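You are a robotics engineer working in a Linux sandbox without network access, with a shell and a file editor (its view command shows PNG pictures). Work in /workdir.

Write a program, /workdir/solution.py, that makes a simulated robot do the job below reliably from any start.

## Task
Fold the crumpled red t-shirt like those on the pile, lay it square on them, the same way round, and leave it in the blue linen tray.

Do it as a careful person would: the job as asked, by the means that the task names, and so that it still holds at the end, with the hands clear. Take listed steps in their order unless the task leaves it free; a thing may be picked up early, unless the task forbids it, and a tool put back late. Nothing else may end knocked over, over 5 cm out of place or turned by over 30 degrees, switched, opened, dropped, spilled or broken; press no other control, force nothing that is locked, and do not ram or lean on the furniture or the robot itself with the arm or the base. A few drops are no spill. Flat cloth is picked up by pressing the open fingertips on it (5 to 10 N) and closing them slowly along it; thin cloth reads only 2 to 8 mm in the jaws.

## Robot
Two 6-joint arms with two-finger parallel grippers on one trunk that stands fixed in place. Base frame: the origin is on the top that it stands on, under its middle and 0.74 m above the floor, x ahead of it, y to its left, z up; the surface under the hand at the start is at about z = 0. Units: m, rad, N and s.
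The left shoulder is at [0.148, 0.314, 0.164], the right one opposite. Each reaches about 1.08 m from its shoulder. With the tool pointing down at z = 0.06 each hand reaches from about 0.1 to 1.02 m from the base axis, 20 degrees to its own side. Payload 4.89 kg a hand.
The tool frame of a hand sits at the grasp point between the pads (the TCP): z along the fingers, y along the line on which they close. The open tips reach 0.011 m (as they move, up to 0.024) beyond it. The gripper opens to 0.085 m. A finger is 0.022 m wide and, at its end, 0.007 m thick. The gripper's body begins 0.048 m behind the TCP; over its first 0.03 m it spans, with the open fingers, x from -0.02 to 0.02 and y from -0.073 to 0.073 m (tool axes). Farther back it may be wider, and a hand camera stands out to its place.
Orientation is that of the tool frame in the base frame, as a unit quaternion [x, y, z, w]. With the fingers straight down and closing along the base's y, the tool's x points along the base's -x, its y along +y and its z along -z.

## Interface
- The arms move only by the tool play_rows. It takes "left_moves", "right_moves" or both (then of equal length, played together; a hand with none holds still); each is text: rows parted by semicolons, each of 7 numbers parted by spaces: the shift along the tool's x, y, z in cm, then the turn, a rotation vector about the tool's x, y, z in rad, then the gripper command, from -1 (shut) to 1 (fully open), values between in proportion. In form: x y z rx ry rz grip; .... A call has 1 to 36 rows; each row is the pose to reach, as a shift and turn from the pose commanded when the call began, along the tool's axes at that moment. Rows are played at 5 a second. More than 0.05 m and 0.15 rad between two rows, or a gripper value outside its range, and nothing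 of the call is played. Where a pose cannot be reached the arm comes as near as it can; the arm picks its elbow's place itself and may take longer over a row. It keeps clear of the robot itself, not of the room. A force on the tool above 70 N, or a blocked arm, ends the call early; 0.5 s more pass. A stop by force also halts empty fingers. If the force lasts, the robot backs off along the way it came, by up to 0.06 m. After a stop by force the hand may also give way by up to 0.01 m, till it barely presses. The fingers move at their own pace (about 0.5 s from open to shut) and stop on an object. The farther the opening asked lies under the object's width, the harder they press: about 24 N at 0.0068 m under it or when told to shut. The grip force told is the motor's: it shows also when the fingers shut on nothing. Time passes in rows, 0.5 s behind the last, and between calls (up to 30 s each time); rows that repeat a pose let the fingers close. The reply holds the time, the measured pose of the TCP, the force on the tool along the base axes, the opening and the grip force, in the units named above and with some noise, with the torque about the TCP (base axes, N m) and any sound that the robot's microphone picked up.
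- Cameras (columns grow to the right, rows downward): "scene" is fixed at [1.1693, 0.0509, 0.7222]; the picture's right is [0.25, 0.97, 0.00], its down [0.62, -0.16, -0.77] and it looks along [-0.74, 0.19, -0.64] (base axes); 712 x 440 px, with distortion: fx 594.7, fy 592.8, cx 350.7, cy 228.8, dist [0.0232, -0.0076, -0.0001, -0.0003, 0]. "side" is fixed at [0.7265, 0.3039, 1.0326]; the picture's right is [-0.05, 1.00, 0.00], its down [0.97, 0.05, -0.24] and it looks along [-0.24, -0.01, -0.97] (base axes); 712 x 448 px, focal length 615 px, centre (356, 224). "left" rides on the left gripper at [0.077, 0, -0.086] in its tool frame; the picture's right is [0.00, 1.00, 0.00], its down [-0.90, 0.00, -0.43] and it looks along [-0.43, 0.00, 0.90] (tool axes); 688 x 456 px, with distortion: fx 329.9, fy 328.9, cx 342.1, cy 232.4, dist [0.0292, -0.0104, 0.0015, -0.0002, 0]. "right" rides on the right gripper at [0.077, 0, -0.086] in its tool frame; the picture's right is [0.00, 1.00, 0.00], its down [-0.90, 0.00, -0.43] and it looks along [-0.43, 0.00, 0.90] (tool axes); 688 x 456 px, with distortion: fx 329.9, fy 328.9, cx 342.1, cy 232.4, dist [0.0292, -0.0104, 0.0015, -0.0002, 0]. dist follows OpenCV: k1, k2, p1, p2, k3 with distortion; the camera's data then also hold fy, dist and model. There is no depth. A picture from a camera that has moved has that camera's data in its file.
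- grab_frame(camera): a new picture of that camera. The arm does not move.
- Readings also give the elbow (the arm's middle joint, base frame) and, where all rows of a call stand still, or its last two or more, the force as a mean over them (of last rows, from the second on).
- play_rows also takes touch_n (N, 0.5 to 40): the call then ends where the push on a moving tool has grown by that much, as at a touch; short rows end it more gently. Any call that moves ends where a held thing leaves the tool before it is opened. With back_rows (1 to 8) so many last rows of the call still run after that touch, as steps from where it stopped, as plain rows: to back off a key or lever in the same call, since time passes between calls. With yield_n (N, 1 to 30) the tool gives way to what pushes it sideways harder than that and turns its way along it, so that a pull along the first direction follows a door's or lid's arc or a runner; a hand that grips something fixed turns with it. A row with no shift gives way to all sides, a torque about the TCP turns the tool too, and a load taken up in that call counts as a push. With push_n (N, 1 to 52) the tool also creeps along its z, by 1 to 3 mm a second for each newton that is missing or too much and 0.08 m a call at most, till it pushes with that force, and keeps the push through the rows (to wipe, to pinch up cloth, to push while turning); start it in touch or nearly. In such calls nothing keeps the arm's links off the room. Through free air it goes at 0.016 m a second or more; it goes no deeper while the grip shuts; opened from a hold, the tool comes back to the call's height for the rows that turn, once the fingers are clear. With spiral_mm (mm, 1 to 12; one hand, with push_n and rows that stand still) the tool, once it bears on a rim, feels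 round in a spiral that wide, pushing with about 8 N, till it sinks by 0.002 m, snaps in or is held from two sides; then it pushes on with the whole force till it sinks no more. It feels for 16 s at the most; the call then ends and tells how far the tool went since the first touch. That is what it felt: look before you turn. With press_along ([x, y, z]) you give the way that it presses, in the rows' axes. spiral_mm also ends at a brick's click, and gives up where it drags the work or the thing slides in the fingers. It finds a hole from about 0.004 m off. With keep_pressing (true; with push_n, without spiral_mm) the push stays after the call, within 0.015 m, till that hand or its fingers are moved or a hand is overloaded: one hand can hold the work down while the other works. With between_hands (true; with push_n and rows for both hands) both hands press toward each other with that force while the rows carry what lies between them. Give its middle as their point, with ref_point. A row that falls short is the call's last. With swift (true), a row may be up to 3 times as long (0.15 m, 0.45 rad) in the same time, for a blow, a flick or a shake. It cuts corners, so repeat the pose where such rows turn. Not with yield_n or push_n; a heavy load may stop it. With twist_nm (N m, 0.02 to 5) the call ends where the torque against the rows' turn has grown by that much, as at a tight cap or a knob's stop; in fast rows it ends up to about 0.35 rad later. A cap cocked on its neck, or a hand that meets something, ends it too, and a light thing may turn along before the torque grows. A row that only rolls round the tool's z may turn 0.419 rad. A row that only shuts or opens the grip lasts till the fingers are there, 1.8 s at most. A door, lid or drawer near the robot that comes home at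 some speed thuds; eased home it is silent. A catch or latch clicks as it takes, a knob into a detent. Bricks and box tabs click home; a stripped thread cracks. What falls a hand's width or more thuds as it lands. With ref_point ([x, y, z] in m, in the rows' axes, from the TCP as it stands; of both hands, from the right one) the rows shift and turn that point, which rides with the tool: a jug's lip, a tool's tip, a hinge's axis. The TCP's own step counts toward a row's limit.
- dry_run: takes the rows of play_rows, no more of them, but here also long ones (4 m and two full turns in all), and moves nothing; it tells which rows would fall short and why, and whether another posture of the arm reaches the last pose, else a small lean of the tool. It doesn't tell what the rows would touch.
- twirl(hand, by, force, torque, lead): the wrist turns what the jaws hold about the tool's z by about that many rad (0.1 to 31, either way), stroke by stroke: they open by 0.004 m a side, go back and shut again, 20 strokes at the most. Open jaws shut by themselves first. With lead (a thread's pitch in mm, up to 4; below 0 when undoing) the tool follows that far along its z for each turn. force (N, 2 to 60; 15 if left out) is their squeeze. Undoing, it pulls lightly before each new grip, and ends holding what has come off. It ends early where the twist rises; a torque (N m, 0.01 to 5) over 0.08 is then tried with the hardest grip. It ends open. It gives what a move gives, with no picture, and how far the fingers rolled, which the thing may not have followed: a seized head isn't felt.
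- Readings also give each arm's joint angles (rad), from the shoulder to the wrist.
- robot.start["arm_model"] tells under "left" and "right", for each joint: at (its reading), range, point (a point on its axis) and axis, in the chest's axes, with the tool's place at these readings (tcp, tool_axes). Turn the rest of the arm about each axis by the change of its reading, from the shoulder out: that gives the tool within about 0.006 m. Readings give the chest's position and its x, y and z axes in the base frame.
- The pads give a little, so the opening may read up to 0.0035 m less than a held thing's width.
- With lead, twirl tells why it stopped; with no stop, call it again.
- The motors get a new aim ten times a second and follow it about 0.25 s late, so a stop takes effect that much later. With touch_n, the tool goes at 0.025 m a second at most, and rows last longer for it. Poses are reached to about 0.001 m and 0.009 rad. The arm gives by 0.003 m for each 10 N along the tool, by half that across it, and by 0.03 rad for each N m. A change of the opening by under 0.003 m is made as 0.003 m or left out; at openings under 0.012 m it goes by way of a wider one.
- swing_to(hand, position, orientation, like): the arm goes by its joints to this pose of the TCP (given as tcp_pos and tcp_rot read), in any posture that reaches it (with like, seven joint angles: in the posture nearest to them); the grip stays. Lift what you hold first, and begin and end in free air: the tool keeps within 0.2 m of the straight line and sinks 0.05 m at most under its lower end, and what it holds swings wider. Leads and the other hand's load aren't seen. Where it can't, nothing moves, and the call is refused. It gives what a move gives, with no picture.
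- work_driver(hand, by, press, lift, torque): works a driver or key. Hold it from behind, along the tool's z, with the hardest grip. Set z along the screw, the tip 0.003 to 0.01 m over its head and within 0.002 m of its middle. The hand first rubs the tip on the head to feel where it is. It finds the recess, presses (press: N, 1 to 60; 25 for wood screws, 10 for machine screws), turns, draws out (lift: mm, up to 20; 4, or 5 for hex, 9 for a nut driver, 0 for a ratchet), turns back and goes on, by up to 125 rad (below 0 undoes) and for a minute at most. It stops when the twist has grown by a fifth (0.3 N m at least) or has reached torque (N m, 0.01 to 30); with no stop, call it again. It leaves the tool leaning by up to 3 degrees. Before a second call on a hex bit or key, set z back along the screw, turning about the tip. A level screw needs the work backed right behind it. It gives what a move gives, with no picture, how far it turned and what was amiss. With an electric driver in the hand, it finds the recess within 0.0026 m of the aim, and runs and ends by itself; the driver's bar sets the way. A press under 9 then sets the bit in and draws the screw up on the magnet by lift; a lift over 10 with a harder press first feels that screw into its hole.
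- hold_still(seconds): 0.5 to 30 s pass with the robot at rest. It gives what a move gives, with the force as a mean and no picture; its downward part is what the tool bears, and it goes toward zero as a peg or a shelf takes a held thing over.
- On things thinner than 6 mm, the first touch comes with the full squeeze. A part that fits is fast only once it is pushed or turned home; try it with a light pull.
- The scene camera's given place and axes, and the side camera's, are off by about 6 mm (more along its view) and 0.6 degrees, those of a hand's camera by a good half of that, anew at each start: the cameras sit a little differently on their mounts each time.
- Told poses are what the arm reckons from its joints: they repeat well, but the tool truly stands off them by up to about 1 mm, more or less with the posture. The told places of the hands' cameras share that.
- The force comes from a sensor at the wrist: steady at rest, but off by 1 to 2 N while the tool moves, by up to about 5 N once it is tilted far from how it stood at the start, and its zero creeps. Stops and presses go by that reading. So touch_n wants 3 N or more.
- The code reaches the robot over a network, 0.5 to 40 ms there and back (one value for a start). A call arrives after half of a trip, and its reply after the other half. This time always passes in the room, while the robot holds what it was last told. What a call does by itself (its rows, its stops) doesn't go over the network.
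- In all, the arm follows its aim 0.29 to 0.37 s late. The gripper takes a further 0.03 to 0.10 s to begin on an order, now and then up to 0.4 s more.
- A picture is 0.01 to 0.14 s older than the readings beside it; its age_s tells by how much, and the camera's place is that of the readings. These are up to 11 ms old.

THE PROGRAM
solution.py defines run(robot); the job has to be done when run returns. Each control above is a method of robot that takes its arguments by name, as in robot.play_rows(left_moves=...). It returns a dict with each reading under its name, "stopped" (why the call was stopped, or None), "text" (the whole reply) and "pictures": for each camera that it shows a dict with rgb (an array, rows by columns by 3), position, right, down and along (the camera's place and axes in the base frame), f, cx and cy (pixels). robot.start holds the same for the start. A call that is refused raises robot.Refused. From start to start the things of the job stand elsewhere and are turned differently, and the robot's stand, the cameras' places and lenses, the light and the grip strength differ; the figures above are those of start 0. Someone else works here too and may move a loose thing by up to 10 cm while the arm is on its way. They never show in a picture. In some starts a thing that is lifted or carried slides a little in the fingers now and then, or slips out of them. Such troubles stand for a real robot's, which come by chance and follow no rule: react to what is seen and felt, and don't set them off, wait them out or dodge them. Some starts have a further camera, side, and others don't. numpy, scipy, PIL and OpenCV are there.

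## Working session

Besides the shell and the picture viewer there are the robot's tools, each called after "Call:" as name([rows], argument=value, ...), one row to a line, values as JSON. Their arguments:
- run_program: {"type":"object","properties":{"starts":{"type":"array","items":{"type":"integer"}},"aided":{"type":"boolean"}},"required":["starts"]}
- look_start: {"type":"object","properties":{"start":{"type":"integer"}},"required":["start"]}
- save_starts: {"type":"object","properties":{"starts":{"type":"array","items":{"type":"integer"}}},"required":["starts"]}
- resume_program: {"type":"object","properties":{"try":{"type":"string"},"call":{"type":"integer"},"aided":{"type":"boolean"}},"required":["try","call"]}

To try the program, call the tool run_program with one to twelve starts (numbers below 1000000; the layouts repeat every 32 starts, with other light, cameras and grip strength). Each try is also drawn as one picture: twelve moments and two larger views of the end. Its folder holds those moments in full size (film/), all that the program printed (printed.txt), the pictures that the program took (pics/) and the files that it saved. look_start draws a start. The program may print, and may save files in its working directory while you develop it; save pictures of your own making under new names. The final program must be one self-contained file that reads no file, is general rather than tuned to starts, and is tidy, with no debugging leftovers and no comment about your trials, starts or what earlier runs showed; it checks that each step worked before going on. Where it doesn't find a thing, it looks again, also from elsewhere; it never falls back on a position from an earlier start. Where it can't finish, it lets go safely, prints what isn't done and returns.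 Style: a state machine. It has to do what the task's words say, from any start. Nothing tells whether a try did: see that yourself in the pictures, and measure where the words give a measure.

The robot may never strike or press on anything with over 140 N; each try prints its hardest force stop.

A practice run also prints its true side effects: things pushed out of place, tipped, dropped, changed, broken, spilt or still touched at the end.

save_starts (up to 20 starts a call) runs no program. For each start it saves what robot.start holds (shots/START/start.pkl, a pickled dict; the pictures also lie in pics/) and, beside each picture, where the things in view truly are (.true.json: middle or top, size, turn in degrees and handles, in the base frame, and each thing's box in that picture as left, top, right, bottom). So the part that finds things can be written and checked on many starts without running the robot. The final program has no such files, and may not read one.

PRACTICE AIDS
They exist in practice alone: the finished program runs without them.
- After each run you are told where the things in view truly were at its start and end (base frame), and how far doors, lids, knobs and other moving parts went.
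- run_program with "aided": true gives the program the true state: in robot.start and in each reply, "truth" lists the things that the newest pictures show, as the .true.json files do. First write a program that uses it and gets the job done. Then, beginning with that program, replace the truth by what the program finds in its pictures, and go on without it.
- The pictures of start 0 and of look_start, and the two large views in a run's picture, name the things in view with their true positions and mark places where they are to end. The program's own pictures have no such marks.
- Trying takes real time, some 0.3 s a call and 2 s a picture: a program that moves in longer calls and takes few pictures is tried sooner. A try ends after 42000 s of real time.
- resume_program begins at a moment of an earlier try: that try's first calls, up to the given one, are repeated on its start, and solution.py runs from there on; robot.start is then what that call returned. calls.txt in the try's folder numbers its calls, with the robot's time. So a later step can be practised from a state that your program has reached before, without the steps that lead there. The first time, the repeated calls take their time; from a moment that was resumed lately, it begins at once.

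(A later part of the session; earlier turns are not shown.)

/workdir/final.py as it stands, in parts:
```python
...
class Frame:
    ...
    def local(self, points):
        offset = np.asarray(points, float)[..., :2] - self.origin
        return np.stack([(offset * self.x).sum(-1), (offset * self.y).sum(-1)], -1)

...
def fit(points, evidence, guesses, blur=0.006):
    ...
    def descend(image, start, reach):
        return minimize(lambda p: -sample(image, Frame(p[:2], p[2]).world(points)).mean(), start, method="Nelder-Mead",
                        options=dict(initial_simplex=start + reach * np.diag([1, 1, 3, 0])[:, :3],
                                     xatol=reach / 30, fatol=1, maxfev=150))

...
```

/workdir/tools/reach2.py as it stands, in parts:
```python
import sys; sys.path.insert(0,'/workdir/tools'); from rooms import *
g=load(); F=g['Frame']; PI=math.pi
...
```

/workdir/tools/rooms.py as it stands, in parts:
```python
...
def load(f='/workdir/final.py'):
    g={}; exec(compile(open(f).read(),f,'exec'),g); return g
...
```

View /workdir/view/o.jpg

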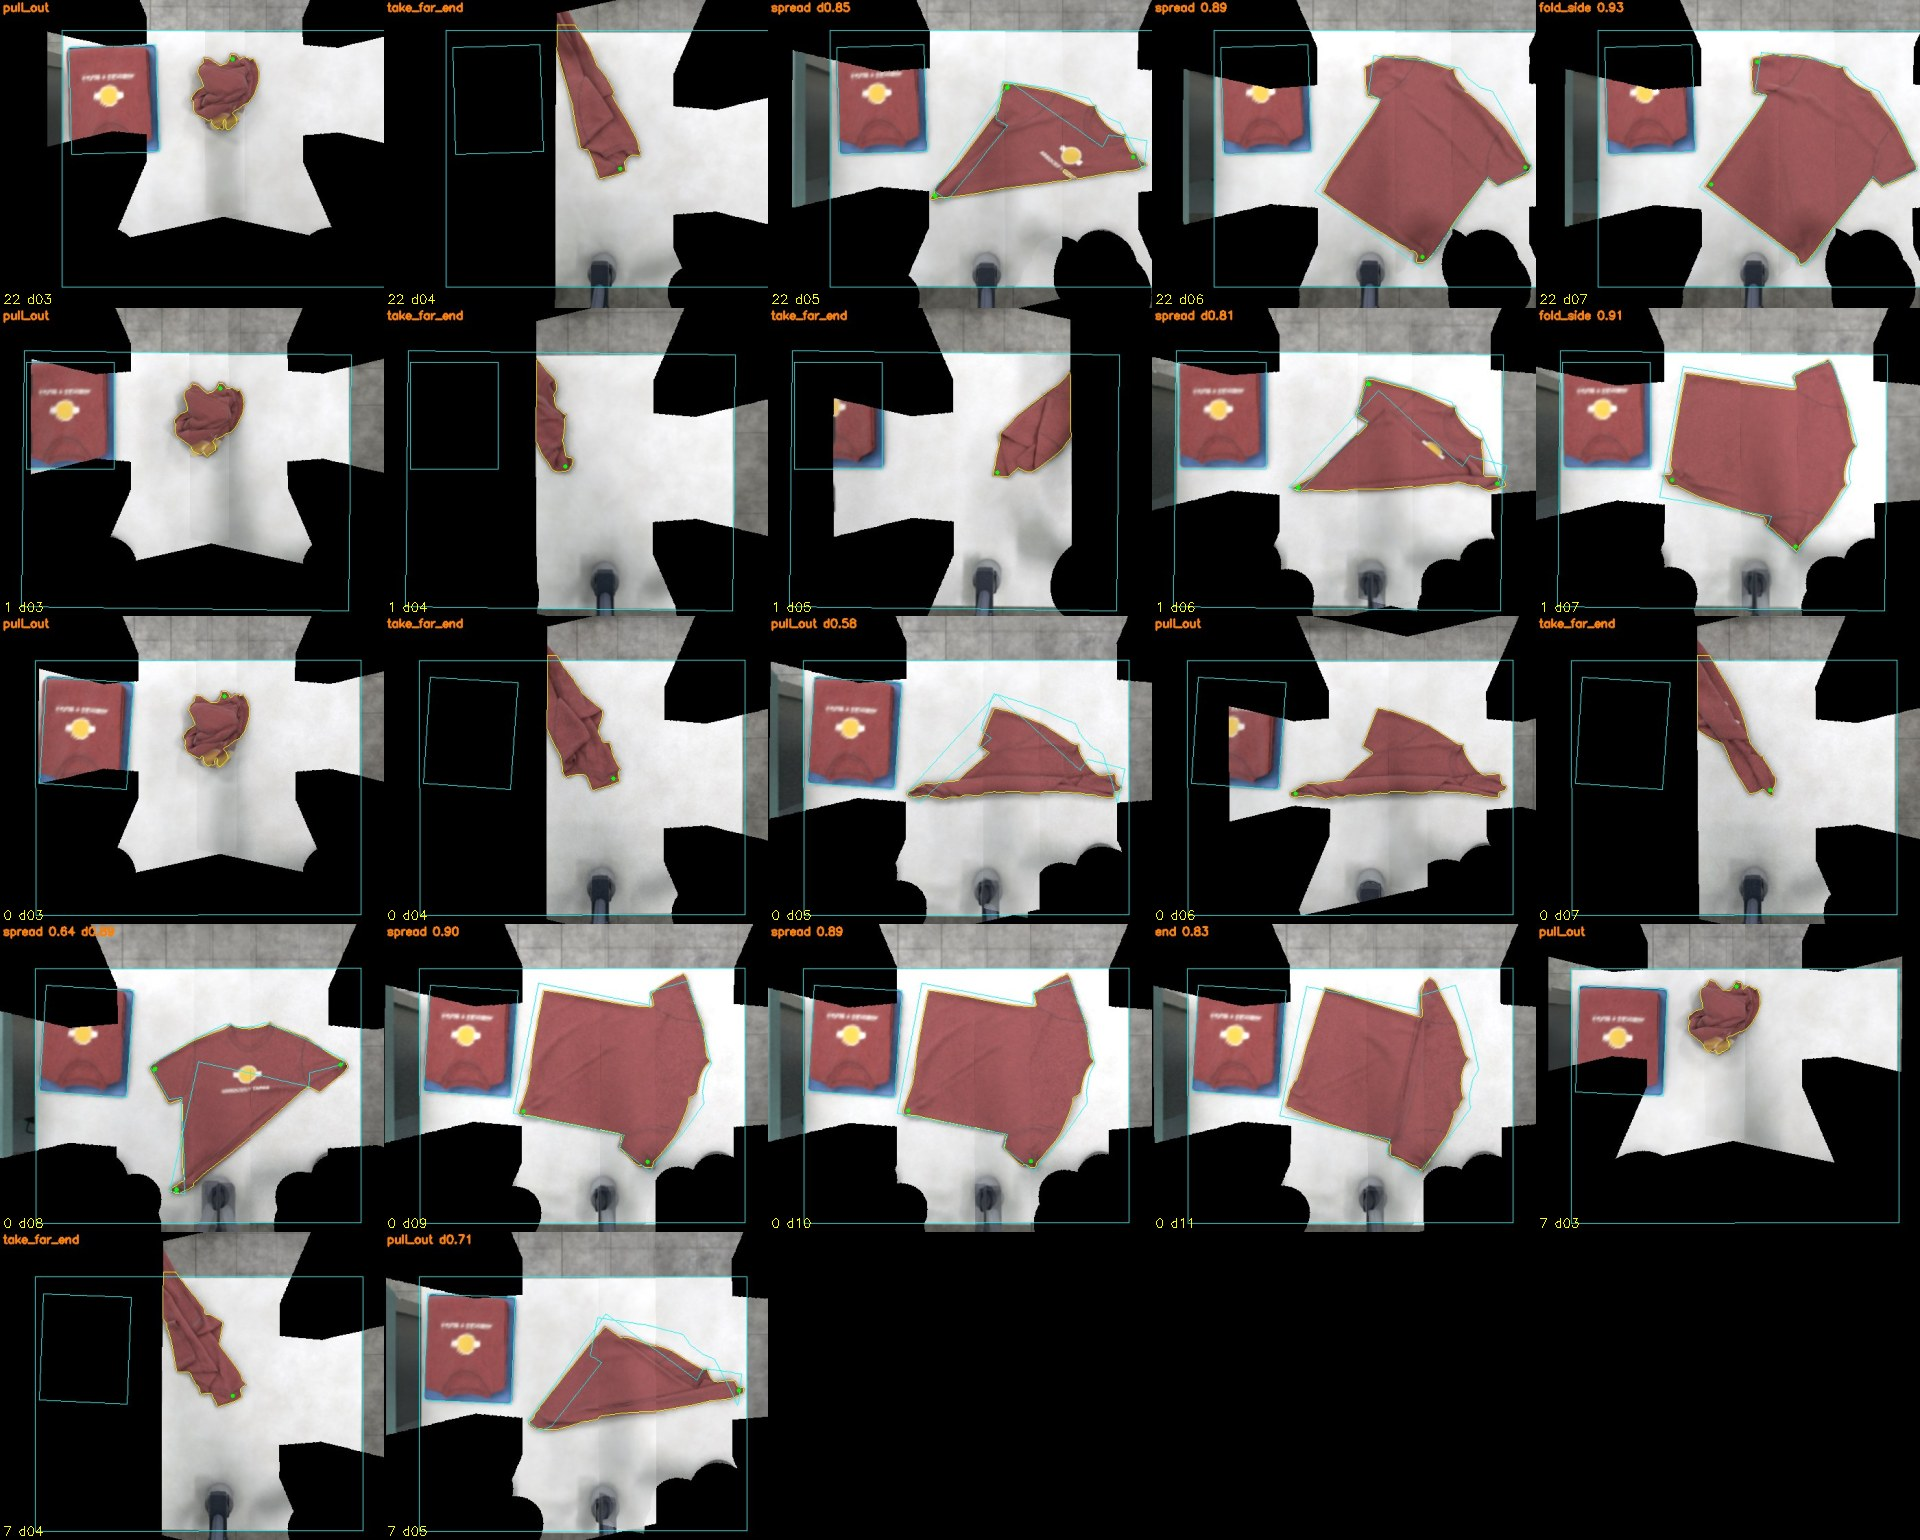

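```bash
cd /workdir; sed -n 1,200p runs/008_start22/log.txt | grep -E "play|STATE" | cut -c1-150 | head -70; grep -E "tray|pile" runs/008_start1/log.txt | head -8; python3 - <<'E'
import json,glob
th=sum([json.load(open(x))['things'] for x in glob.glob('/workdir/shots/1/pics/*.true.json')],[])
for t in th[:8]: print({k:v for k,v in t.items() if k!='box'})
E
```

```text
    0s t=  0.0 #0 STATE survey
    6s t=  2.0 #1   play  | [0.45, 0.347, 0.619] F[-0.4, 0.0, -0.4] g0.0852 | [0.449, -0.246, 0.62] F[-0.5, 0.4, 0.0] g0.0852
   16s t=  4.4 #4   play  | [0.611, 0.436, 0.519] F[0.0, -0.7, 0.2] g0.0852 | [0.406, -0.421, 0.445] F[-0.6, 0.7, -1.4] g0.0852
   18s t=  4.4 #5 STATE make_room
   19s t=  4.4 #5 STATE assess
   31s t=  8.7 #6   play  | [0.615, 0.183, 0.579] F[0.1, 0.5, -0.2] g0.0852 | [0.615, -0.24, 0.579] F[-0.6, 0.0, -0.1] g0.0852
   34s t=  8.7 #8 STATE pull_out
   38s t= 10.4 #9   play  | [0.647, 0.165, 0.399] F[0.4, -0.4, -0.4] g0.0852 | [0.646, -0.208, 0.399] F[-0.6, 0.3, 0.1] g0.0852
   69s t= 14.1 #12   play  | [0.757, -0.051, 0.025] F[-0.5, 0.0, 1.4] g0.0432 | [0.399, -0.419, 0.446] F[-0.4, -0.1, -0.4] g0.0852
  279s t= 20.4 #13   play push_n | [0.758, -0.051, 0.026] F[-1.6, 1.1, 7.3] g0.0065 | [0.399, -0.419, 0.446] F[-0.3, 0.0, -0.1] g0.0852
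  335s t= 22.2 #14   play  | [0.699, -0.031, 0.318] F[0.4, -0.9, -0.8] g0.006 | [0.4, -0.42, 0.446] F[-0.3, 0.3, -0.5] g0.0852
  337s t= 22.2 #15 STATE trail
  569s t= 30.5 #16   play  | [0.881, 0.142, 0.289] F[0.1, 0.0, -1.3] g0.0041 | [0.4, -0.42, 0.446] F[-0.5, 0.4, -0.3] g0.0852
  571s t= 30.5 #17 STATE take_far_end
  652s t= 33.3 #18   play  | [0.882, 0.143, 0.29] F[0.0, -0.1, -1.0] g0.0041 | [0.389, -0.125, 0.499] F[-0.3, 0.0, -0.4] g0.0852
  764s t= 37.0 #21   play  | [0.882, 0.143, 0.289] F[0.0, -0.2, -1.2] g0.0041 | [0.358, -0.063, 0.026] F[-0.7, -0.6, 3.1] g0.0423
  870s t= 40.0 #23   play push_n | [0.882, 0.143, 0.289] F[-0.2, -0.2, -1.3] g0.0041 | [0.359, -0.063, 0.028] F[0.4, -0.2, 7.4] g0.0041
 1038s t= 44.1 #24   play  | [0.475, 0.329, 0.641] F[0.3, -0.1, -2.0] g0.0036 | [0.476, -0.332, 0.64] F[-0.1, 1.2, -0.1] g0.0041
 1200s t= 47.6 #26   play touch_n | [0.475, 0.389, 0.641] F[-0.5, -2.2, -1.7] g0.0041 | [0.476, -0.392, 0.642] F[-0.2, 3.2, 0.2] g0.0041 STOP stopped 
 1203s t= 47.6 #27 STATE lay_open
 1420s t= 53.2 #28   play  | [0.262, 0.184, 0.03] F[0.9, -1.1, 2.8] g0.0036 | [0.366, -0.572, 0.03] F[0.6, 1.2, 2.4] g0.0036
 1516s t= 56.4 #30   play  | [0.262, 0.184, 0.138] F[0.1, -0.3, -0.5] g0.0428 | [0.366, -0.573, 0.138] F[-0.4, -0.1, -1.6] g0.0428
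 1516s t= 56.4 #30 STATE assess
 1540s t= 60.4 #31   play  | [0.5, 0.054, 0.579] F[-0.4, -0.3, -0.5] g0.0843 | [0.502, -0.397, 0.579] F[-0.8, 0.2, -0.8] g0.084
 1544s t= 60.4 #33 STATE spread
 1583s t= 65.9 #34   play  | [0.261, 0.188, 0.025] F[-0.2, 0.7, 1.7] g0.0428 | [0.654, -0.075, 0.025] F[0.0, 0.3, 0.4] g0.0432
 1853s t= 72.2 #35   play push_n | [0.262, 0.187, 0.026] F[-1.2, 0.1, 6.7] g0.0041 | [0.655, -0.075, 0.027] F[-2.0, -0.4, 6.7] g0.0041
 1955s t= 75.2 #36   play  | [0.471, 0.232, 0.669] F[0.0, -1.1, -1.3] g0.0041 | [0.471, -0.23, 0.667] F[-0.3, 0.2, -0.1] g0.0036
 2060s t= 78.7 #38   play touch_n | [0.472, 0.292, 0.668] F[0.7, -4.7, -1.3] g0.0036 | [0.472, -0.29, 0.669] F[-0.7, 4.1, 0.6] g0.0036 STOP stopped in
 2290s t= 84.8 #40   play  | [0.042, -0.174, 0.03] F[0.1, 1.1, 0.5] g0.0036 | [0.375, -0.579, 0.03] F[-0.6, 1.0, -0.3] g0.0041
 2343s t= 86.9 #42   play  | [0.043, -0.174, 0.14] F[-0.5, 0.6, -0.6] g0.0428 | [0.375, -0.578, 0.14] F[-0.9, 0.0, -0.4] g0.0428
 2343s t= 86.9 #42 STATE assess
 2352s t= 89.8 #43   play  | [0.44, 0.039, 0.578] F[-0.3, -0.6, -0.1] g0.0852 | [0.439, -0.417, 0.58] F[-0.5, -0.1, -0.1] g0.0848
 2355s t= 89.8 #45 STATE spread
 2393s t= 95.5 #46   play  | [0.036, -0.187, 0.025] F[-1.2, 0.6, 6.3] g0.0423 | [0.368, -0.568, 0.026] F[-1.8, 2.4, 8.9] g0.0435
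 2511s t= 98.4 #47   play push_n | [0.036, -0.188, 0.027] F[0.5, 1.3, 8.7] g0.0044 | [0.37, -0.569, 0.028] F[-1.0, 0.8, 8.6] g0.0036
 2638s t=102.0 #48   play  | [0.475, 0.24, 0.668] F[0.3, 0.0, -1.6] g0.0041 | [0.478, -0.239, 0.667] F[-0.1, 0.1, 0.0] g0.0036
 2734s t=104.8 #50   play touch_n | [0.475, 0.282, 0.667] F[0.0, -2.8, -1.3] g0.0041 | [0.477, -0.281, 0.668] F[-0.3, 3.1, 0.5] g0.0036 STOP stopped i
 2958s t=110.9 #52   play  | [0.045, -0.172, 0.028] F[1.0, 1.1, 5.5] g0.0041 | [0.379, -0.581, 0.031] F[-0.9, 2.0, 1.0] g0.0032
 3031s t=113.6 #54   play  | [0.045, -0.172, 0.137] F[-0.4, 0.4, -0.5] g0.0428 | [0.378, -0.582, 0.14] F[-1.0, 0.4, -0.6] g0.0423
 3031s t=113.6 #54 STATE assess
 3040s t=116.3 #55   play  | [0.44, 0.036, 0.579] F[0.1, -0.6, -0.3] g0.0852 | [0.44, -0.418, 0.58] F[0.0, 0.5, -0.4] g0.0848
 3049s t=116.3 #57 STATE fold_side
 3104s t=125.7 #58   play  | [0.299, 0.161, 0.025] F[0.2, 0.2, 1.1] g0.0428 | [0.747, -0.007, 0.026] F[0.0, 0.3, 0.9] g0.0428
 3423s t=132.0 #59   play push_n | [0.3, 0.161, 0.026] F[0.4, -0.5, 3.1] g0.0036 | [0.747, -0.007, 0.027] F[0.0, 1.0, 6.6] g0.0053
 3538s t=134.7 #60   play  | [0.215, 0.052, 0.031] F[0.4, 0.5, 1.0] g0.0036 | [0.503, -0.335, 0.033] F[-0.2, 0.6, 1.9] g0.0053
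 3603s t=136.8 #62   play  | [0.214, 0.052, 0.142] F[0.1, 0.4, -0.8] g0.0428 | [0.503, -0.334, 0.143] F[-0.2, 0.2, -0.6] g0.0423
 3603s t=136.8 #62 STATE fold_across
 3621s t=139.5 #63   play  | [0.418, 0.033, 0.579] F[0.5, -0.5, 0.2] g0.0852 | [0.418, -0.421, 0.578] F[-0.5, 0.2, -0.4] g0.0852
 3671s t=145.5 #66   play  | [0.236, 0.096, 0.026] F[-0.5, 1.0, 4.8] g0.0432 | [0.051, -0.148, 0.026] F[-1.3, -1.0, 5.4] g0.0432
 4018s t=151.8 #67   play push_n | [0.237, 0.095, 0.028] F[0.2, -0.1, 6.9] g0.0077 | [0.052, -0.147, 0.028] F[0.4, -0.5, 2.8] g0.0036
 4218s t=155.3 #68   play  | [0.653, -0.223, 0.037] F[-1.4, 0.3, 5.0] g0.008 | [0.456, -0.465, 0.037] F[-0.2, 0.5, -0.5] g0.0036
 4403s t=158.4 #70   play  | [0.653, -0.223, 0.144] F[0.2, 0.3, -0.9] g0.0428 | [0.456, -0.464, 0.147] F[0.0, -0.4, -1.3] g0.0423
 4403s t=158.4 #70 STATE measure
 4466s t=161.0 #71   play  | [0.482, -0.064, 0.45] F[0.0, -0.4, 0.1] g0.0852 | [0.486, -0.436, 0.448] F[-0.5, 0.0, -1.1] g0.0852
 4470s t=161.0 #73 STATE fetch_tray
 4486s t=163.7 #74   play  | [0.609, 0.439, 0.518] F[0.0, -0.2, 0.2] g0.0852 | [0.406, -0.42, 0.444] F[-0.5, 0.1, -1.5] g0.0852
 4500s t=165.8 #76   play  | [0.621, 0.542, 0.085] F[-0.3, 1.3, -0.4] g0.0852 | [0.406, -0.42, 0.444] F[-0.3, 0.0, -1.5] g0.0852
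 4520s t=169.3 #77   play touch_n | [0.623, 0.558, 0.016] F[-0.6, 0.1, 0.0] g0.0852 | [0.406, -0.42, 0.444] F[-0.3, 0.0, -1.5] g0.0852
 4538s t=171.6 #78   play  | [0.625, 0.476, 0.2] F[-0.6, 1.4, -1.5] g0.0852 | [0.406, -0.42, 0.444] F[-0.5, 0.3, -1.5] g0.0852
 4547s t=173.2 #79   play  | [0.61, 0.38, 0.52] F[-0.1, -0.5, -0.5] g0.0852 | [0.407, -0.42, 0.445] F[-0.1, 0.2, -1.4] g0.0852
 4550s t=173.2 #80 STATE drape
 4608s t=177.6 #81   play  | [0.484, -0.065, 0.032] F[0.2, 0.0, 1.4] g0.0423 | [0.676, -0.23, 0.031] F[-0.3, 0.0, 3.2] g0.0428
 4778s t=179.7 #82   play push_n | [0.484, -0.066, 0.03] F[0.0, 1.1, 6.2] g0.0044 | [0.676, -0.23, 0.033] F[-2.2, -0.6, 8.1] g0.0044
 5265s t=188.4 #83   play  | [0.778, 0.279, 0.269] F[-0.5, -0.4, -0.5] g0.0041 | [0.515, 0.262, 0.266] F[-0.2, 0.2, 0.8] g0.0036
 5429s t=191.6 #85   play  | [0.772, 0.46, 0.088] F[-1.1, -1.1, 1.0] g0.0041 | [0.505, 0.442, 0.084] F[0.2, 0.1, 0.8] g0.0036
 5512s t=193.5 #87   play  | [0.772, 0.46, 0.197] F[-0.2, 0.2, -0.7] g0.0432 | [0.505, 0.443, 0.194] F[-0.6, 0.3, 0.8] g0.0428
 5512s t=193.5 #87 STATE check
 5536s t=196.3 #88   play  | [0.615, 0.384, 0.5] F[-0.2, 0.4, 0.1] g0.0852 | [0.396, -0.419, 0.448] F[-0.4, 0.4, -0.5] g0.0848
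 5538s t=196.3 #89 STATE finish
    9s t=  2.0 #3   tray (0.584,0.538,180.0) seen 0.85
   18s t=  4.6 #5   tray (0.581,0.542,179.9) seen 1.00
   18s t=  4.6 #5   pile (0.587,0.539,361.5)
 5071s t=157.7 #73 STATE fetch_tray
 5087s t=160.4 #75   tray (0.581,0.541,179.8) seen 1.00
 5139s t=169.0 #80   tray (0.581,0.541,-0.0) seen 1.00
 5189s t=177.8 #85   tray (0.580,0.539,-0.0) seen 1.00
 5236s t=187.2 #90   tray (0.581,0.541,-0.1) seen 1.00
{'name': 'blue linen tray inside', 'top': [0.578, 0.546, 0.004], 'size': [0.31, 0.38], 'yaw': 90.0}
{'name': 'red staff t-shirt', 'centre': [0.572, 0.05, 0.039], 'corners': [[0.428, 0.043, 0.003], [0.678, -0.075, 0.013], [0.703, 0.105, 0.005], [0.521, 0.167, 0.047]], 'top_z': 0.112, 'own_corners': [[0.695, 0.002, 0.002], [0.617, 0.029, 0.002], [0.587, 0.117, 0.001], [0.648, -0.074, 0.001]], 'lies_open': 0.14, 'neck': [0.451, 0.063, 0.002]}
{'name': 'burger press plunger', 'centre': [0.44, 0.87, 0.302], 'moves': 'slides', 'axis': [0.0, 0.0, -1.0], 'now': -0.0, 'shut_open': [0.0, 0.085]}
{'name': 'folded staff t-shirt', 'centre': [0.58, 0.543, 0.033], 'size': [0.286, 0.372, 0.02], 'yaw': 91.0, 'tilt': 0, 'foot_top_z': [0.024, 0.043]}
{'name': 'folded staff t-shirt', 'centre': [0.572, 0.546, 0.013], 'size': [0.286, 0.372, 0.02], 'yaw': 90.0, 'tilt': 0, 'foot_top_z': [0.0, 0.026]}
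{'name': 'blue linen tray', 'centre': [0.578, 0.546, 0.005], 'size': [0.32, 0.39, 0.009], 'yaw': 90.0, 'tilt': 0, 'foot_top_z': [0.0, 0.009]}
{'name': 'blue linen tray inside', 'top': [0.578, 0.546, 0.004], 'size': [0.31, 0.38], 'yaw': 90.0}
{'name': 'red staff t-shirt', 'centre': [0.572, 0.05, 0.039], 'corners': [[0.428, 0.043, 0.003], [0.678, -0.075, 0.013], [0.703, 0.105, 0.005], [0.521, 0.167, 0.047]], 'top_z': 0.112, 'own_corners': [[0.695, 0.002, 0.002], [0.617, 0.029, 0.002], [0.587, 0.117, 0.001], [0.648, -0.074, 0.001]], 'lies_open': 0.14, 'neck': [0.451, 0.063, 0.002]}
```

```bash
cd /workdir; cat > tools/tpl.py <<'E'
import sys; sys.path.insert(0,'/workdir/tools'); from replay import *
import pickle,cv2
g=load(); F=g['Frame']; from scipy.optimize import minimize
im=np.full((900,900,3),255,np.uint8); P=lambda p:np.stack([450+p[...,1]*1150,850-p[...,0]*1150],-1).round().astype(np.int32)
for f,col in [('22/s057_fold_side',(255,0,0)),('1/s057_fold_side',(0,160,0)),('7/s079_fold_side',(0,0,255)),('0/s070_spread',(200,0,200))]:
    S=pickle.load(open('/workdir/runs/008_start'+f+'.pkl','rb')); rim=S['cloth']['rim']; fr=F(*S['job']['shirt'][1:]); far=fr.local(rim)[:,1]>0.0
    def cost(p):
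        d=g['sample'](g['INSIDE'],F(p[:2],p[2]).local(rim[far]),-0.1); return np.mean(np.log1p((d/0.006)**2))
    x=np.r_[fr.origin,fr.angle]; r=minimize(cost,x,method='Nelder-Mead',options=dict(initial_simplex=x+np.diag([.02,.02,.05,0])[:,:3])); fr=F(r.x[:2],r.x[2])
    for p in P(fr.local(rim)): cv2.circle(im,tuple(map(int,p)),1,col,-1)
cv2.polylines(im,[P(g['OUTLINE'])],True,(0,0,0),1)
for v in np.arange(-0.35,0.7,0.05):
    cv2.putText(im,f'{v:.2f}',(0,int(850-v*1150)+4),0,0.4,(0,0,0)); cv2.putText(im,f'|{v:.2f}',(int(450+v*1150)-1,885),0,0.4,(0,0,0))
cv2.imwrite('/workdir/view/o.jpg',im)
E
rm -f view/o.jpg; python3 tools/tpl.py
```

```text
(no output)
```

View /workdir/view/o.jpg

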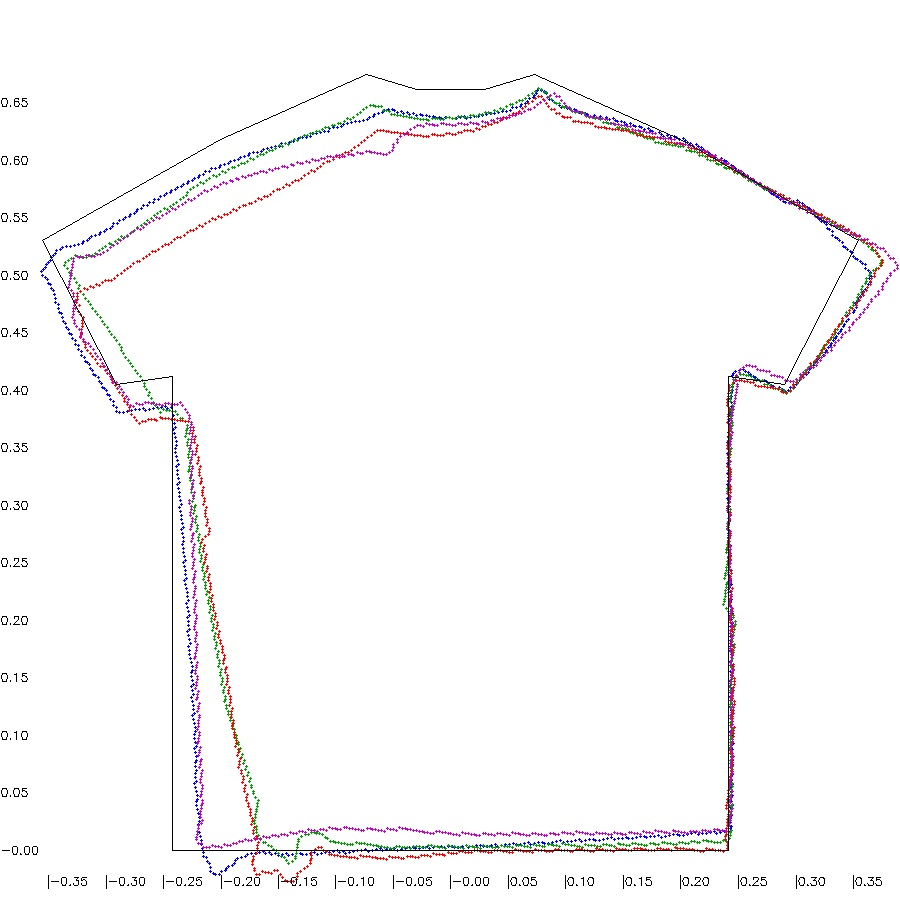

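```bash
cd /workdir; python3 - <<'E'
import re,glob
for f in sorted(glob.glob('runs/00[78]_*/log.txt')):
    L=[l for l in open(f) if ' play ' in l]
    for a,b in zip(L,L[1:]):
        if 'push_n' in b:
            t=[float(re.search(r't= *([\d.]+)',x).group(1)) for x in (a,b)]; rs=[int(x.split('s')[0]) for x in (a,b)]
            G=lambda x:[(p.split(',')[-1],q.split(',')[-1],g) for p,q,g in re.findall(r'\[([^\]]*)\] F\[([^\]]*)\] g([\d.]+)',x)]
            o=[f'z{p[0]}->{q[0]} F{p[1]}->{q[1]} g{q[2]}' for p,q in zip(G(a),G(b)) if float(p[0])<0.06]
            print(f[5:16],f'{t[1]-t[0]:.1f}s',rs[1]-rs[0],' | '.join(o))
E
cat > tools/tpl2.py <<'E'
import sys; sys.path.insert(0,'/workdir/tools'); from replay import *
import pickle,cv2
g=load(); F=g['Frame']; from scipy.optimize import least_squares
rims=[];x0=[]
for f in ['22/s057_fold_side','1/s057_fold_side','7/s079_fold_side','0/s070_spread','22/s045_spread']:
    S=pickle.load(open('/workdir/runs/008_start'+f+'.pkl','rb')); fr=F(*S['job']['shirt'][1:]); rims.append(S['cloth']['rim'][::3]); x0+=[*fr.origin,fr.angle]
H=np.array([(0,.228),(.405,.24),(.39,.29),(.5,.372),(.6,.215),(.635,.10),(.652,.075),(.636,.035)])
def dist(P,Q):
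    A,B=Q,np.roll(Q,-1,0); d=B-A; t=np.clip(((P[:,None]-A)*d).sum(-1)/(d*d).sum(-1),0,1); return np.linalg.norm(P[:,None]-A-t[...,None]*d,axis=-1).min(1)
def out(v): h=np.r_[0,v[:15]].reshape(-1,2); return np.vstack([h,h[::-1]*[1,-1]])
def res(v): return np.concatenate([dist(F(p[:2],p[2]).local(r),out(v)) for p,r in zip(v[15:].reshape(-1,3),rims)]+[0.05*(v[:15]-H.ravel()[1:])])
r=least_squares(res,np.r_[H.ravel()[1:],x0],loss='cauchy',f_scale=0.004,x_scale=0.01); O=out(r.x); print(np.round(O[:8],3).tolist())
im=np.full((900,900,3),255,np.uint8); P=lambda p:np.stack([450+p[...,1]*1150,850-p[...,0]*1150],-1).round().astype(np.int32)
for p,rim,col in zip(r.x[15:].reshape(-1,3),rims,[(255,0,0),(0,160,0),(0,0,255),(200,0,200),(200,200,0)]):
    for q in P(F(p[:2],p[2]).local(rim)): cv2.circle(im,tuple(map(int,q)),2,col,-1)
cv2.polylines(im,[P(O)],True,(0,0,0),1); cv2.imwrite('/workdir/view/o.jpg',im)
E
rm -f view/o.jpg; python3 tools/tpl2.py
```

```text
007_start0/ 6.4s 258 z 0.026-> 0.027 F 1.8-> 7.0 g0.0063
007_start0/ 6.5s 234 z 0.027-> 0.03 F 6.8-> 6.6 g0.0066
007_start0/ 6.4s 251 z 0.027-> 0.029 F 4.3-> 8.3 g0.0059
007_start0/ 2.5s 90 z 0.025-> 0.026 F 1.3-> 7.8 g0.0056
007_start0/ 6.4s 232 z 0.026-> 0.028 F 10.1-> 8.5 g0.0046 | z 0.027-> 0.029 F 7.8-> 7.8 g0.0073
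007_start0/ 2.4s 109 z 0.027-> 0.027 F 5.3-> 8.2 g0.0063
007_start0/ 6.4s 278 z 0.027-> 0.027 F 1.8-> 6.8 g0.0038
007_start0/ 2.7s 84 z 0.027-> 0.029 F 5.2-> 6.7 g0.0066
007_start1/ 6.3s 274 z 0.027-> 0.029 F 6.2-> 7.3 g0.0065
007_start1/ 3.0s 131 z 0.026-> 0.028 F 2.9-> 7.8 g0.0043
007_start1/ 6.4s 228 z 0.025-> 0.027 F 1.6-> 7.2 g0.0052
007_start1/ 2.2s 66 z 0.027-> 0.029 F 12.5-> 11.1 g0.0029 | z 0.026-> 0.027 F 2.9-> 6.6 g0.0029
007_start1/ 3.0s 106 z 0.029-> 0.031 F 10.6-> 6.6 g0.0032
007_start1/ 6.4s 225 z 0.026-> 0.026 F 1.1-> 6.5 g0.0049
007_start1/ 6.4s 235 z 0.026-> 0.028 F 4.7-> 6.5 g0.0056
007_start13 3.0s 142 z 0.027-> 0.03 F 10.0-> 7.0 g0.005
007_start13 2.5s 102 z 0.025-> 0.027 F 1.7-> 8.4 g0.0026
007_start13 3.0s 133 z 0.025-> 0.027 F 1.7-> 7.6 g0.0036
007_start13 2.1s 65 z 0.026-> 0.025 F 0.2-> 9.4 g0.0026
007_start13 6.4s 201 z 0.026-> 0.027 F 3.4-> 6.0 g0.005
007_start13 6.3s 274 z 0.026-> 0.026 F 0.9-> 6.3 g0.0073
007_start13 6.3s 295 z 0.027-> 0.029 F 4.5-> 7.1 g0.0073
007_start22 2.6s 129 z 0.03-> 0.031 F 10.8-> 6.4 g0.0027
007_start22 6.3s 256 z 0.027-> 0.029 F 3.0-> 7.1 g0.0053
007_start22 6.3s 261 z 0.025-> 0.027 F 1.2-> 7.0 g0.0053
007_start22 2.3s 85 z 0.024-> 0.026 F 7.9-> 9.5 g0.0036
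007_start22 6.3s 214 z 0.026-> 0.027 F 1.0-> 6.7 g0.0044
007_start22 2.8s 83 z 0.025-> 0.027 F 4.0-> 1.2 g0.0041 | z 0.026-> 0.027 F 0.2-> 7.1 g0.0032
007_start22 6.3s 313 z 0.025-> 0.027 F 4.3-> 7.4 g0.0065
007_start22 6.3s 211 z 0.026-> 0.027 F 0.5-> 6.4 g0.0044
008_start0/ 3.4s 116 z 0.025-> 0.027 F 1.6-> 6.8 g0.0046
008_start0/ 3.4s 121 z 0.028-> 0.028 F 3.6-> 7.8 g0.0049
008_start0/ 2.0s 56 z 0.025-> 0.026 F 0.7-> 7.4 g0.0038
008_start0/ 6.5s 263 z 0.025-> 0.026 F 0.9-> 7.8 g0.0073
008_start0/ 6.4s 256 z 0.024-> 0.026 F 7.5-> 9.1 g0.0049 | z 0.026-> 0.026 F 0.9-> 6.6 g0.0053
008_start0/ 1.0s 50 z 0.026-> 0.026 F 10.3-> 3.4 g0.0427 | z 0.026-> 0.026 F 9.0-> 3.0 g0.0423
008_start0/ 6.4s 387 z 0.026-> 0.028 F 7.7-> 7.5 g0.0053 | z 0.026-> 0.028 F 21.2-> 5.7 g0.0038
008_start1/ 6.3s 231 z 0.027-> 0.029 F 6.0-> 7.2 g0.0068
008_start1/ 6.4s 243 z 0.025-> 0.026 F 1.8-> 6.7 g0.0043
008_start1/ 6.4s 254 z 0.025-> 0.026 F 1.4-> 7.4 g0.0043
008_start1/ 6.3s 284 z 0.027-> 0.029 F 14.3-> 7.2 g0.0029 | z 0.027-> 0.027 F 0.9-> 6.4 g0.0043
008_start1/ 6.3s 361 z 0.026-> 0.028 F 3.5-> 7.0 g0.0065 | z 0.026-> 0.029 F 8.4-> 8.7 g0.0049
008_start1/ 2.9s 177 z 0.025-> 0.027 F 2.6-> 6.5 g0.0029 | z 0.026-> 0.027 F 0.6-> 7.7 g0.0036
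008_start22 6.3s 210 z 0.025-> 0.026 F 1.4-> 7.3 g0.0065
008_start22 3.0s 106 z 0.026-> 0.028 F 3.1-> 7.4 g0.0041
008_start22 6.3s 270 z 0.025-> 0.026 F 1.7-> 6.7 g0.0041 | z 0.025-> 0.027 F 0.4-> 6.7 g0.0041
008_start22 2.9s 118 z 0.025-> 0.027 F 6.3-> 8.7 g0.0044 | z 0.026-> 0.028 F 8.9-> 8.6 g0.0036
008_start22 6.3s 319 z 0.025-> 0.026 F 1.1-> 3.1 g0.0036 | z 0.026-> 0.027 F 0.9-> 6.6 g0.0053
008_start22 6.3s 347 z 0.026-> 0.028 F 4.8-> 6.9 g0.0077 | z 0.026-> 0.028 F 5.4-> 2.8 g0.0036
008_start22 2.1s 170 z 0.032-> 0.03 F 1.4-> 6.2 g0.0044 | z 0.031-> 0.033 F 3.2-> 8.1 g0.0044
008_start7/ 6.3s 227 z 0.026-> 0.027 F 3.1-> 7.1 g0.0056
008_start7/ 6.3s 240 z 0.027-> 0.03 F 6.8-> 6.6 g0.008
008_start7/ 2.3s 110 z 0.029-> 0.03 F 6.9-> 8.9 g0.006
008_start7/ 2.4s 108 z 0.024-> 0.026 F 0.9-> 6.9 g0.0048
008_start7/ 6.3s 307 z 0.025-> 0.027 F 3.1-> 6.6 g0.0041 | z 0.025-> 0.028 F 12.0-> 7.6 g0.0044
008_start7/ 6.4s 387 z 0.028-> 0.032 F 15.6-> 8.8 g0.0071 | z 0.026-> 0.028 F 11.4-> 10.3 g0.006
008_start7/ 6.4s 255 z 0.025-> 0.027 F 4.2-> 6.8 g0.0053 | z 0.026-> 0.026 F 0.7-> 6.2 g0.0036
008_start7/ 6.3s 297 z 0.028-> 0.03 F 9.6-> 7.1 g0.0071 | z 0.025-> 0.027 F 3.4-> 6.2 g0.0068
008_start7/ 1.9s 88 z 0.032-> 0.033 F 4.1-> 7.7 g0.0036 | z 0.03-> 0.028 F 0.3-> 8.4 g0.0036
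[[0.0, 0.23], [0.406, 0.237], [0.385, 0.292], [0.501, 0.373], [0.601, 0.208], [0.637, 0.072], [0.686, 0.153], [0.63, 0.031]]
```

View /workdir/view/o.jpg

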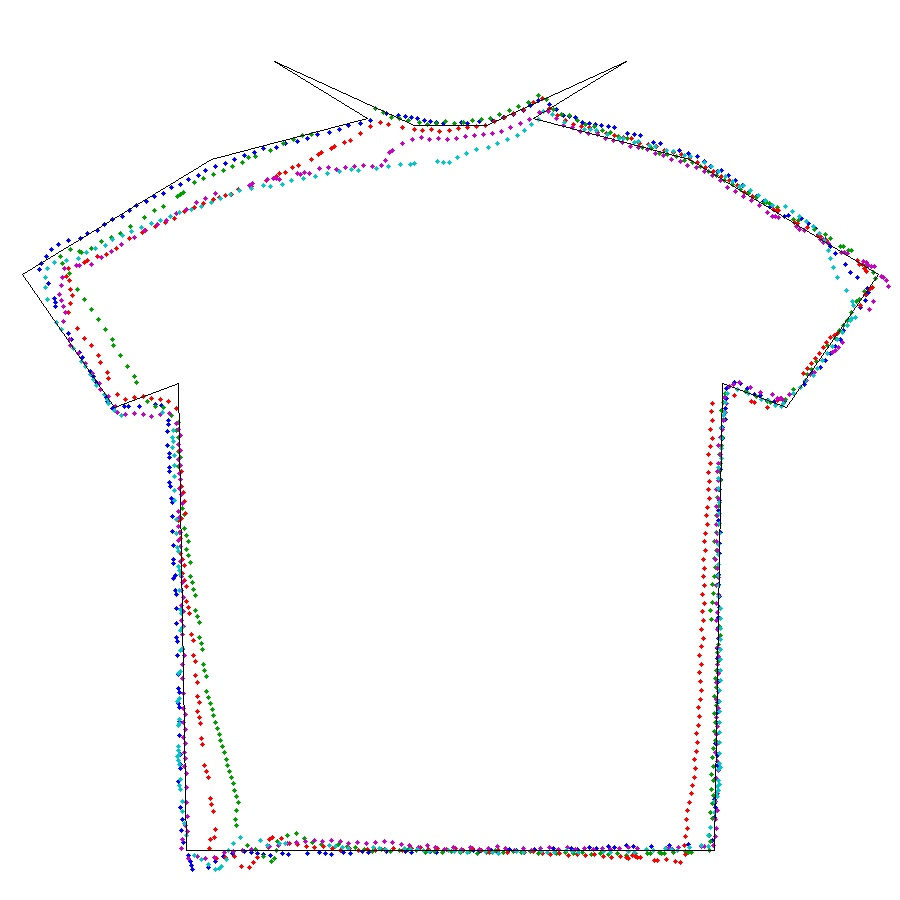

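```bash
cd /workdir; grep -n -i -B2 -A12 "push_n" exp/base.py | head -70; grep -h -B1 "push_n" runs/005_start{0,1,12}/calls.txt | cut -c1-330 | head -24; grep -h -A1 "push_n" runs/008_start22/calls.txt | cut -c1-400 | head -6
```

```text
(no output)
```

```bash
cd /workdir; grep -n "push_n\|def pinch" -A3 exp/*.py runs/005_start0/solution.py runs/003_start18/solution.py | cut -c1-260 | head -40; head -12 runs/005_start0/calls.txt | cut -c1-250; ls runs/005_start0 runs/003_start18 | head -60
```

```text
exp/base.py:102:    def pinch(s,g=0.0,z=0.0215,hover=0.12,n=4,**pts):
exp/base.py-103-        at=lambda zz:{h:[p[0],p[1],zz] for h,p in pts.items()}
exp/base.py-104-        s.go('down',dict(at(hover),g=g),dict(at(z+0.025),v=0.06),dict(at(z+0.003),v=0.012))
exp/base.py-105-        R={h:s.R[h] for h in pts}
--
exp/e1.py:11:    o=b.jaw(['right'],-1,n=5,push_n=7)
exp/e1.py-12-    print(o['text'])
exp/e1.py-13-    o=b.move(right=[n[0],n[1],0.3])
exp/e1.py-14-    b.look('scene','right')
--
runs/005_start0/solution.py:102:    def pinch(s,g=0.0,z=0.0215,hover=0.12,n=4,**pts):
runs/005_start0/solution.py-103-        at=lambda zz:{h:[p[0],p[1],zz] for h,p in pts.items()}
runs/005_start0/solution.py-104-        s.go('down',dict(at(hover),g=g),dict(at(z+0.025),v=0.06),dict(at(z+0.003),v=0.012))
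runs/005_start0/solution.py-105-        R={h:s.R[h] for h in pts}
--
runs/003_start18/solution.py:72:    o=b.jaw(['right'],-1,n=5,push_n=7)
runs/003_start18/solution.py-73-    print(o['text'])
runs/003_start18/solution.py-74-    o=b.move(right=[n[0],n[1],0.3])
runs/003_start18/solution.py-75-    b.look('scene','right')
1 1.0 s play_rows
2 3.1 s play_rows
3 10.8 s play_rows
4 13.9 s play_rows
5 19.2 s play_rows
6 19.3 s grab_frame
7 19.3 s grab_frame
8 19.4 s grab_frame
9 22.4 s play_rows
10 26.0 s play_rows
11 29.0 s play_rows
12 29.0 s grab_frame
runs/003_start18:
calls.txt
film
film.png
pics
printed.txt
solution.py

runs/005_start0:
calls.txt
film
film.png
pics
printed.txt
solution.py
```

```bash
cd /workdir; sed -n 100,116p exp/base.py | cut -c1-300; cat runs/005_start{0,1,12,2}/printed.txt | grep -i -B1 -E "pinch|close|shut" | cut -c1-220 | head -40; grep -i -E "push|pinch" runs/003_start18/printed.txt | head -5 | cut -c1-500
```

```text
            if o['stopped']: print('   stopped:',o['stopped'])
        return o
    def pinch(s,g=0.0,z=0.0215,hover=0.12,n=4,**pts):
        at=lambda zz:{h:[p[0],p[1],zz] for h,p in pts.items()}
        s.go('down',dict(at(hover),g=g),dict(at(z+0.025),v=0.06),dict(at(z+0.003),v=0.012))
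        R={h:s.R[h] for h in pts}
        o=s.go('pinch',dict({h:([p[0],p[1],z-0.001],R[h]) for h,p in pts.items()},v=0.004),dict({h:([p[0],p[1],z+0.002],R[h]) for h,p in pts.items()},g=-1,n=n,v=0.01),dict({h:([p[0],p[1],z+0.003],R[h]) for h,p in pts.items()},v=0.01))
        return o
    def release(s,*hs,g=0.0,up=0.12):
        return s.go('release',dict({h:(s.p[h]+[0,0,0.002],s.R[h]) for h in hs},g=g,v=0.01),dict({h:(s.p[h]+[0,0,0.004],s.R[h]) for h in hs},n=2,v=0.01),dict({h:(s.p[h]+[0,0,up],s.R[h]) for h in hs},v=0.06))
def aim(target,cam_pos):
    al=np.array(target,float)-cam_pos; al/=np.linalg.norm(al)
    rt=np.cross(al,[0,0,1.0]); rt/=np.linalg.norm(rt); dn=np.cross(al,rt)
    C=np.array([[0,1,0],[-0.9027,0,-0.4303],[-0.4303,0,0.9027]]).T
    R=Rot.from_matrix(np.stack([rt,dn,al],1)@C.T)
    return np.array(cam_pos)-R.apply([0.077,0,-0.086]),R
def shirt(o): return [t for t in o['truth'] if t['name']=='red staff t-shirt'][0]
      open 0.14 neck [0.439, 0.011, 0.002] corners [[0.689, -0.015, 0.002], [0.608, 0.001, 0.002], [0.565, 0.084, 0.001], [0.653, -0.097, 0.001]] top 0.112
[3 pinch] 641s t=10.8 | l [0.35, 0.5, 0.4] F [0.5, 0.4, 0.2] g 0.0851 | r [0.689, -0.015, 0.026] F [-0.4, -1.0, 2.8] g 0.0049
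--
      open 0.31 neck [0.501, 0.177, 0.002] corners [[0.51, -0.447, 0.076], [0.563, -0.056, 0.001], [0.482, 0.265, 0.005], [0.541, -0.024, 0.001]] top 0.095
[8 pinch] 1635s t=26.0 | l [0.566, -0.054, 0.028] F [-0.4, -0.9, 11.8] g 0.0046 | r [0.504, -0.448, 0.1] F [0.1, -0.1, 0.4] g 0.0046
--
      open 0.14 neck [0.451, 0.063, 0.002] corners [[0.696, 0.003, 0.002], [0.617, 0.029, 0.002], [0.587, 0.117, 0.001], [0.65, -0.074, 0.005]] top 0.112
[3 pinch] 1239s t=15.8 | l [0.35, 0.5, 0.4] F [0.0, 0.0, 0.1] g 0.0851 | r [0.649, -0.075, 0.028] F [1.1, -3.2, 15.4] g 0.0036
--
      open 0.33 neck [0.384, -0.085, 0.002] corners [[0.54, -0.001, 0.002], [0.6, 0.128, 0.002], [0.501, 0.233, 0.001], [0.498, -0.419, 0.08]] top 0.086
[8 pinch] 2072s t=33.9 | l [0.502, 0.234, 0.024] F [-0.6, 1.7, 13.7] g 0.0212 | r [0.5, -0.419, 0.1] F [-0.4, 0.7, -0.4] g 0.0036
--
      open 0.14 neck [0.584, 0.17, 0.001] corners [[0.773, 0.007, 0.002], [0.716, 0.066, 0.002], [0.728, 0.159, 0.001], [0.697, -0.04, 0.001]] top 0.109
[4 pinch] 1450s t=16.0 | l [0.591, 0.202, 0.03] F [-3.4, 3.7, 24.3] g 0.0023 | r [0.56, 0.149, 0.029] F [3.5, -0.7, 9.1] g 0.0
--
      open 0.14 neck [0.511, 0.009, 0.002] corners [[0.761, -0.024, 0.002], [0.68, -0.007, 0.002], [0.64, 0.078, 0.001], [0.721, -0.106, 0.001]] top 0.112
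[3 pinch] 288s t=6.7 | l [0.35, 0.5, 0.4] F [0.1, 0.2, 0.2] g 0.0852 | r [0.761, -0.024, 0.026] F [-0.1, -0.1, 2.8] g 0.0036
--
      open 0.31 neck [0.539, 0.149, 0.016] corners [[0.508, -0.45, 0.076], [0.551, -0.045, 0.032], [0.495, 0.211, 0.009], [0.551, -0.022, 0.001]] top 0.098
[8 pinch] 1356s t=20.4 | l [0.497, 0.208, 0.026] F [1.1, 0.3, 4.8] g 0.0028 | r [0.502, -0.451, 0.101] F [-0.2, -0.5, -0.1] g 0.0036
```

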